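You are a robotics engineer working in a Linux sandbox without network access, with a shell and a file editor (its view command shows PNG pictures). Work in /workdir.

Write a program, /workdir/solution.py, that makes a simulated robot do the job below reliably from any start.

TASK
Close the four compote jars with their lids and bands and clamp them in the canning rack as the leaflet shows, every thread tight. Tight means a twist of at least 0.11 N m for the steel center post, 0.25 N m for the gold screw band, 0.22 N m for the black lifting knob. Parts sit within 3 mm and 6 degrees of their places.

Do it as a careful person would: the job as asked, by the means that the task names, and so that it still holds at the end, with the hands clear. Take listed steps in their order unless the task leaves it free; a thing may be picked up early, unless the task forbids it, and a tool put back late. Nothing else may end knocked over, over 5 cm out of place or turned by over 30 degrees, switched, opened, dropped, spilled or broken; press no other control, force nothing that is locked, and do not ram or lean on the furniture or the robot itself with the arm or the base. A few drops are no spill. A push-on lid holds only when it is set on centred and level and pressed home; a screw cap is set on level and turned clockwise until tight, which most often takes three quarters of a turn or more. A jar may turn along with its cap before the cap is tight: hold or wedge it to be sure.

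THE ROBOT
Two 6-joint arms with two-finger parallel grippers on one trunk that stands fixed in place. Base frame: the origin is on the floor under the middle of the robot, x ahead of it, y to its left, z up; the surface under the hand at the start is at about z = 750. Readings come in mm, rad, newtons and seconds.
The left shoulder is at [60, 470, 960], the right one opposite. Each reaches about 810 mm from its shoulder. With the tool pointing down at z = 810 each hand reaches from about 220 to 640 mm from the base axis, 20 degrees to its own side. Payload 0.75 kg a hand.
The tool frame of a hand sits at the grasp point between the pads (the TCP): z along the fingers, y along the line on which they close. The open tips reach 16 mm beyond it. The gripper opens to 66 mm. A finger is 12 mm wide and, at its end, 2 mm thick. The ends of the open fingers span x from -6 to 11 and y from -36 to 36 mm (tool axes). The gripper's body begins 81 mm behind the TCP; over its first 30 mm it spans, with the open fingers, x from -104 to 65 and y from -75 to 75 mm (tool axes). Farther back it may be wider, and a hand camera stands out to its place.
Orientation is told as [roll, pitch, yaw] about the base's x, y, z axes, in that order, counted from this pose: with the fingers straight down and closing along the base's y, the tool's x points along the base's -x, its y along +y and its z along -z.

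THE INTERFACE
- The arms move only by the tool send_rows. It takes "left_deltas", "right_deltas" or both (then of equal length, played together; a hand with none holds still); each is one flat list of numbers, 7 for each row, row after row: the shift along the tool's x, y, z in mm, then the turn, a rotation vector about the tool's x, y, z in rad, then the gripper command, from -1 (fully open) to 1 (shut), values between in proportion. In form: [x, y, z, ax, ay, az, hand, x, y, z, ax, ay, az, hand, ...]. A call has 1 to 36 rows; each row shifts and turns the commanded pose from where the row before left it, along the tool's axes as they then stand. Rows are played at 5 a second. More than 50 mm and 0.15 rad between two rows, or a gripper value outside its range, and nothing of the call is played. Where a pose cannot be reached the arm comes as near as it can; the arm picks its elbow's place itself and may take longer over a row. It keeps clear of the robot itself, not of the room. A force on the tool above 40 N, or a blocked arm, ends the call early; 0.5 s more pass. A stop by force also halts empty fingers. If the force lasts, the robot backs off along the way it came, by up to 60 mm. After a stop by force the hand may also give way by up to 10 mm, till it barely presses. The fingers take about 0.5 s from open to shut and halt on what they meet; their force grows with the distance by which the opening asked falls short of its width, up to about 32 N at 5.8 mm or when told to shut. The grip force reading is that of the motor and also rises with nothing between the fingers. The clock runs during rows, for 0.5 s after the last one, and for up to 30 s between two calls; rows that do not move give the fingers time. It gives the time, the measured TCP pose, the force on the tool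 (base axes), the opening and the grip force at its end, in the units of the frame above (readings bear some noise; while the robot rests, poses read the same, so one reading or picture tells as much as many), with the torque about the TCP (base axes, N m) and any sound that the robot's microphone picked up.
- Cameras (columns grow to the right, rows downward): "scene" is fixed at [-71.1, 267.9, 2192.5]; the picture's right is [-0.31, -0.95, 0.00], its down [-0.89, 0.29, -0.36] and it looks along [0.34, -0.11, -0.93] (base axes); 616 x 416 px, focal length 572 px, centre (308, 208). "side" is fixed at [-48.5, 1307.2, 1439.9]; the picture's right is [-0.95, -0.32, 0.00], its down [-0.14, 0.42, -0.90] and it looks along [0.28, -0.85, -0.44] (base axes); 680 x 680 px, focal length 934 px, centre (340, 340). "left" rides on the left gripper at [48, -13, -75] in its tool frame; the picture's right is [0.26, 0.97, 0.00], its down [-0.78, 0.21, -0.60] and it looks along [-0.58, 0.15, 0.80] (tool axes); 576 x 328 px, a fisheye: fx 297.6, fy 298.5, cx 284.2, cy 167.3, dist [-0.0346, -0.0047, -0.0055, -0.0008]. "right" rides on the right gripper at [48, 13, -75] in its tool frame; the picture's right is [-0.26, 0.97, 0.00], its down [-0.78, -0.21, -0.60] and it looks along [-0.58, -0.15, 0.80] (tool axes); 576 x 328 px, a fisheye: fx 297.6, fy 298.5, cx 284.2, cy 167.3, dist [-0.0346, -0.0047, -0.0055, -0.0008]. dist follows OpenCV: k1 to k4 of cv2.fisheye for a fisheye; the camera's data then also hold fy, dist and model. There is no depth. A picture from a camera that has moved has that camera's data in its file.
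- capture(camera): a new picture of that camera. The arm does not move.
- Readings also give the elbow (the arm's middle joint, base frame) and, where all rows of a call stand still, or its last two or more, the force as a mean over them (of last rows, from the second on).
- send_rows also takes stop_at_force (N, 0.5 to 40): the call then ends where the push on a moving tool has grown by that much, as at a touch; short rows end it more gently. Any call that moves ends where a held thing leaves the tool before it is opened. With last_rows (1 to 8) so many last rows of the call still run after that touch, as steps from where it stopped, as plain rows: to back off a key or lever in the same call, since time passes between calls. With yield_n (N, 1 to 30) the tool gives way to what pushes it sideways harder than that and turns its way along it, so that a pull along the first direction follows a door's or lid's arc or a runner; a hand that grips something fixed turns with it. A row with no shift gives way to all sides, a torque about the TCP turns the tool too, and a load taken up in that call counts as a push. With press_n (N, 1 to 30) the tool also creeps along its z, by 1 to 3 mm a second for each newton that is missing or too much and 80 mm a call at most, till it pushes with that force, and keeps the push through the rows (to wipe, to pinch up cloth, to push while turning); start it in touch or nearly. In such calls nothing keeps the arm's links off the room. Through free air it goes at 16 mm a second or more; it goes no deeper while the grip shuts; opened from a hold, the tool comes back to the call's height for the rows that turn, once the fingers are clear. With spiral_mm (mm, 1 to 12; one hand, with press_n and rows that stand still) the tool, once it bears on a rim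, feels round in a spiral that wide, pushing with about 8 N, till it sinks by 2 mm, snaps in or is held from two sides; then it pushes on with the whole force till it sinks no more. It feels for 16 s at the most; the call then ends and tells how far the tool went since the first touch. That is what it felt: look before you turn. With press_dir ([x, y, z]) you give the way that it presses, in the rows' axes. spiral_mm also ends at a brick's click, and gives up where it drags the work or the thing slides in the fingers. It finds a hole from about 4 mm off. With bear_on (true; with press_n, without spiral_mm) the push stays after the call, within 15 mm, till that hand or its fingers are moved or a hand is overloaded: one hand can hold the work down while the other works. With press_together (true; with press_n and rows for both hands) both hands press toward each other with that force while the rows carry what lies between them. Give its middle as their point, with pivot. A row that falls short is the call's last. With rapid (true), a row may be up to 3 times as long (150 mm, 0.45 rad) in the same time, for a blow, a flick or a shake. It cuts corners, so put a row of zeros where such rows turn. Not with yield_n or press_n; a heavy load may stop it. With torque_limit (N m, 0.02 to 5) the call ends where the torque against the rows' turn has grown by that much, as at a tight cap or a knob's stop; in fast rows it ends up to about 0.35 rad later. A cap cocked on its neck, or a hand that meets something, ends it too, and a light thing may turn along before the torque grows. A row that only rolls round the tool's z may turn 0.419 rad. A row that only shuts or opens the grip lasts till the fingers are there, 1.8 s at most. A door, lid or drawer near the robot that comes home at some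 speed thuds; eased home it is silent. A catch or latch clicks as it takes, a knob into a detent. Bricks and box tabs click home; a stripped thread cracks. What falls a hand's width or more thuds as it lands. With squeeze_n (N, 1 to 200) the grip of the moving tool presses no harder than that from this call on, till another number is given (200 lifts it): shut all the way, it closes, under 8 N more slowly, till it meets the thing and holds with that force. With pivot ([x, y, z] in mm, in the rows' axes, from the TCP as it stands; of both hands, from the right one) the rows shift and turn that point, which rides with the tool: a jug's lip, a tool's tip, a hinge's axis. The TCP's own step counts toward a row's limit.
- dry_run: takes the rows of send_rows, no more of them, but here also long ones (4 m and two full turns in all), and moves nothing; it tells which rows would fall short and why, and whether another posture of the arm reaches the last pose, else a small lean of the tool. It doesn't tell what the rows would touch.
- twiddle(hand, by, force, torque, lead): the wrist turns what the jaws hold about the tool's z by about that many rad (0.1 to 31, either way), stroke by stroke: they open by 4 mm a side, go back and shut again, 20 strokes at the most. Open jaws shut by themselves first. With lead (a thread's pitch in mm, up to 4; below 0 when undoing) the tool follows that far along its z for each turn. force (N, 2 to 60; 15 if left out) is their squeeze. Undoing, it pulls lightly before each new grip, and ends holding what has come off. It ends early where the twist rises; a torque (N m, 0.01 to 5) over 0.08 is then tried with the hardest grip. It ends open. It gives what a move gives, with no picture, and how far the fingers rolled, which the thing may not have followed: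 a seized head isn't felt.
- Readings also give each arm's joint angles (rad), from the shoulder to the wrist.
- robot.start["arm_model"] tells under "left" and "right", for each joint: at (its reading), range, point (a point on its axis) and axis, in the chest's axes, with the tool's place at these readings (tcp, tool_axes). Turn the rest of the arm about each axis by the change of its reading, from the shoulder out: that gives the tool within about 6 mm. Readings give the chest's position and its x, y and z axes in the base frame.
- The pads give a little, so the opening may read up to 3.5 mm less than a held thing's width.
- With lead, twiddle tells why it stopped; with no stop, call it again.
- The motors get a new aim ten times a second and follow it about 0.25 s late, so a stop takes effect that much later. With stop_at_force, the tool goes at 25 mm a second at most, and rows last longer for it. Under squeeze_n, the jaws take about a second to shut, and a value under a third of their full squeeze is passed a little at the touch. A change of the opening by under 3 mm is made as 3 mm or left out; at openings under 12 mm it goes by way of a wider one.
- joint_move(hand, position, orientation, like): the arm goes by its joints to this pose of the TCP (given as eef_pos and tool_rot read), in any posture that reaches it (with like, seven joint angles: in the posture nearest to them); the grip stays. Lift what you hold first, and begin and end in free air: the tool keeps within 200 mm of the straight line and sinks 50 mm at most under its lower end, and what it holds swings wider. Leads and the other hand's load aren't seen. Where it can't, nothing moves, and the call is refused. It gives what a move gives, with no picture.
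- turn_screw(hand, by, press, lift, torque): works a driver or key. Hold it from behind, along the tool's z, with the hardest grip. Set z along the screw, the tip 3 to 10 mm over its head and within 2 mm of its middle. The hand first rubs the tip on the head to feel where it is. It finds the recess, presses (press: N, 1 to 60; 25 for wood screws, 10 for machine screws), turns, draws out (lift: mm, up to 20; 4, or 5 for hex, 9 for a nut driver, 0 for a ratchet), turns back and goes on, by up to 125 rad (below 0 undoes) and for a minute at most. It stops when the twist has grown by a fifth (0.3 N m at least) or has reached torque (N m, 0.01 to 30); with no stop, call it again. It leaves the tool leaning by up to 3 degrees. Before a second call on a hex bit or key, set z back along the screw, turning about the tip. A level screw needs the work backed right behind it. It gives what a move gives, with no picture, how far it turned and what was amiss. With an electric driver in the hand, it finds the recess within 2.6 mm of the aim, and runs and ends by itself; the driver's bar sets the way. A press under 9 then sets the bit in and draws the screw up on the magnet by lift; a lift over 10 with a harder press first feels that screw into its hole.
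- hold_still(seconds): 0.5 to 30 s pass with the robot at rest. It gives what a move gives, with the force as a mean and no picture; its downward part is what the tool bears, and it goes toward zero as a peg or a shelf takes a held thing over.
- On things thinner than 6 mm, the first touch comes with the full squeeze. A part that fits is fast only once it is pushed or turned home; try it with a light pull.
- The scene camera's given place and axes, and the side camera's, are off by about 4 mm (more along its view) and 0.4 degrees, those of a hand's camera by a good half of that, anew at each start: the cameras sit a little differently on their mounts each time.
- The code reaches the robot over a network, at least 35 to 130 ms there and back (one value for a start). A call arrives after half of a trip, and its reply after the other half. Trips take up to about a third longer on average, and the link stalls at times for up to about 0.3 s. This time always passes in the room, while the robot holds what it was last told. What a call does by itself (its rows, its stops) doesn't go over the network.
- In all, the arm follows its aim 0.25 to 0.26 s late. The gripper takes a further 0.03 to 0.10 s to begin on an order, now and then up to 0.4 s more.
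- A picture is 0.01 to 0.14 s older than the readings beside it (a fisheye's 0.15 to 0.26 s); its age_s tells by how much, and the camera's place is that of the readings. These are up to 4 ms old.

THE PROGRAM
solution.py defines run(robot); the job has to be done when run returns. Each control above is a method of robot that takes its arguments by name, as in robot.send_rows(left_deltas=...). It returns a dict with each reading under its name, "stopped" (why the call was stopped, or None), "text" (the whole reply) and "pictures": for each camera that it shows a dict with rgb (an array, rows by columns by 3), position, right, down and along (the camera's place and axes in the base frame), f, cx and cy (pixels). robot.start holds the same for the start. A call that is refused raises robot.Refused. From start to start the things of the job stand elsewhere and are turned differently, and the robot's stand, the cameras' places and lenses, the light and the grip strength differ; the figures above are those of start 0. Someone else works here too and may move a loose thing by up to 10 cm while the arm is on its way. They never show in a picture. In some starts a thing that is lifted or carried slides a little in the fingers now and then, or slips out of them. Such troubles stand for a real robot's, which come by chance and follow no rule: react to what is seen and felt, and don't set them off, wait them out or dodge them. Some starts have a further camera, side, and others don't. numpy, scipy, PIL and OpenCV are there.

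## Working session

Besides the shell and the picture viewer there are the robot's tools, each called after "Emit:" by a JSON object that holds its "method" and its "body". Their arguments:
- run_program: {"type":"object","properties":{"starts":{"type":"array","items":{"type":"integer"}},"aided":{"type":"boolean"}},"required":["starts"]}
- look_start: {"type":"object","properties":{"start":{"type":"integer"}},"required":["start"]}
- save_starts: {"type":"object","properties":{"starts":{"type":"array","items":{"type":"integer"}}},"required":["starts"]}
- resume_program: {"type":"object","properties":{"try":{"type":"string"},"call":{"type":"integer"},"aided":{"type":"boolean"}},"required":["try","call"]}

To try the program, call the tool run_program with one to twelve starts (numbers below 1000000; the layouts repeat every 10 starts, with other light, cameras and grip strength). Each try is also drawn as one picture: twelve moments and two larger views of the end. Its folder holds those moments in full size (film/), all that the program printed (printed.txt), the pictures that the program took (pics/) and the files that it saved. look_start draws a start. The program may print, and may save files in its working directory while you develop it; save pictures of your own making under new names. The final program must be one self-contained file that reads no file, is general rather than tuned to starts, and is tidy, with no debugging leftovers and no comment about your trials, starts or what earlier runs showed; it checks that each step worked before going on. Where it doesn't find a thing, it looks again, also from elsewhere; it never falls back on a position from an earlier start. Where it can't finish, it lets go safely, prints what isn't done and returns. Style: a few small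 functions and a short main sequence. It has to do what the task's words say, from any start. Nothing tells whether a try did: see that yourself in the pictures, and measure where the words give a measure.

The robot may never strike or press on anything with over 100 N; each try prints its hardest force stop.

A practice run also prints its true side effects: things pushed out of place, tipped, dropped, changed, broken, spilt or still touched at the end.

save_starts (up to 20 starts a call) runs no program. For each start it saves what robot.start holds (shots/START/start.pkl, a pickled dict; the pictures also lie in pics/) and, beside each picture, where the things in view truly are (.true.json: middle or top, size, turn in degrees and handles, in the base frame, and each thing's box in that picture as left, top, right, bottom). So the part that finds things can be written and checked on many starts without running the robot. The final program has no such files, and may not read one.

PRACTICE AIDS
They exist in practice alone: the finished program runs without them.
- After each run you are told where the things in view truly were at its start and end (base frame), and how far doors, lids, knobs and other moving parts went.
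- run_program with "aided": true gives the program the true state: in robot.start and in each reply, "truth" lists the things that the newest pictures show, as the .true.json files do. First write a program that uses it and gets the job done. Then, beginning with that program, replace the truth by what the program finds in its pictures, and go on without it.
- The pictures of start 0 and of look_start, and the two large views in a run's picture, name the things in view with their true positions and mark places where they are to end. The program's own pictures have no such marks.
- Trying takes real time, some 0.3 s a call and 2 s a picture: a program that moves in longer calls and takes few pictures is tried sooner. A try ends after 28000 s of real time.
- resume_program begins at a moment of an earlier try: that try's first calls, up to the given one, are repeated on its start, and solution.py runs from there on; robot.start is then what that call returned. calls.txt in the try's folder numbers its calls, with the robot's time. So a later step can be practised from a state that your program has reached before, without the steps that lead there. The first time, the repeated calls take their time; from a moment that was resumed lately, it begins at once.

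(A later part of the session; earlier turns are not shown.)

```bash
cd /workdir && python3 -m py_compile solution.py && cmp solution.py runs/032_start149/solution.py && echo "same file as last tried" ; grep -nE "open\(|pickle|imread|imwrite|truth|np\.load|np\.save" solution.py; grep -n "^import\|^from" solution.py; grep -n "#" solution.py | cut -c1-170
```

```text
same file as last tried
300:    def open(self, gap=66.0):
994:        self.open(kind.opening if kind else min(self.gap + 14, 66))
1472:        hand.open(kind.opening)
8:from collections import namedtuple
10:import cv2
11:import numpy as np
12:from scipy.optimize import least_squares
13:from scipy.spatial.transform import Rotation
16:# ---- Moving an arm ----
22:STIFFNESS = 120e3  # of a joint, N mm/rad
23:LEAD = np.radians([[-0.2, -1.6, -0.8, -0.03, -0.1, -0.08], [0.2, 0.0, 0.3, 0.03, 0.1, 0.08]])  # of the aim, on falling and on rising angles
203:        extra += (extra - extra.clip(-LEAD_RANGE, LEAD_RANGE))[2]*np.array([0, 0.5, -1, 0, 0.5, 0])  # near full stretch the elbow is ill-defined
262:            run_up = -np.sign(move)*(np.abs(move) < 0.008)*[0, 0, 0, 0.008, 0.008, 0]  # the wrist sticks on shorter moves
309:# ---- Fitting models to pictures ----
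546:# ---- The parts ----
588:# Of each kind of part: how many there are, radii and tops of cylinders that enclose it, its width in the fingers, how wide they
589:# open for it and how far down they reach, the turn after which it looks the same, the share of its edges that show, and its shape.
664:# ---- The scene from above ----
758:# ---- Finding, taking and putting down ----
979:        if kind.period == np.pi/3 and self.gap < 1.05*kind.width:  # a hexagon turns its flats to the pads
1013:# ---- The job ----
1019:# In the leaflet's order: height of each part's seat in the rack, how far above its seat the part
1020:# meets the assembly, how far it is screwed down, and the twist that makes it tight.
1495:            if tight and kind.count > 1:  # a finger may have met a neighbouring part, so the band is tried with a new grip
1536:            if kind.name == 'plate':  # it will hide the rack, so the rack is sighted beforehand from the same posture
```

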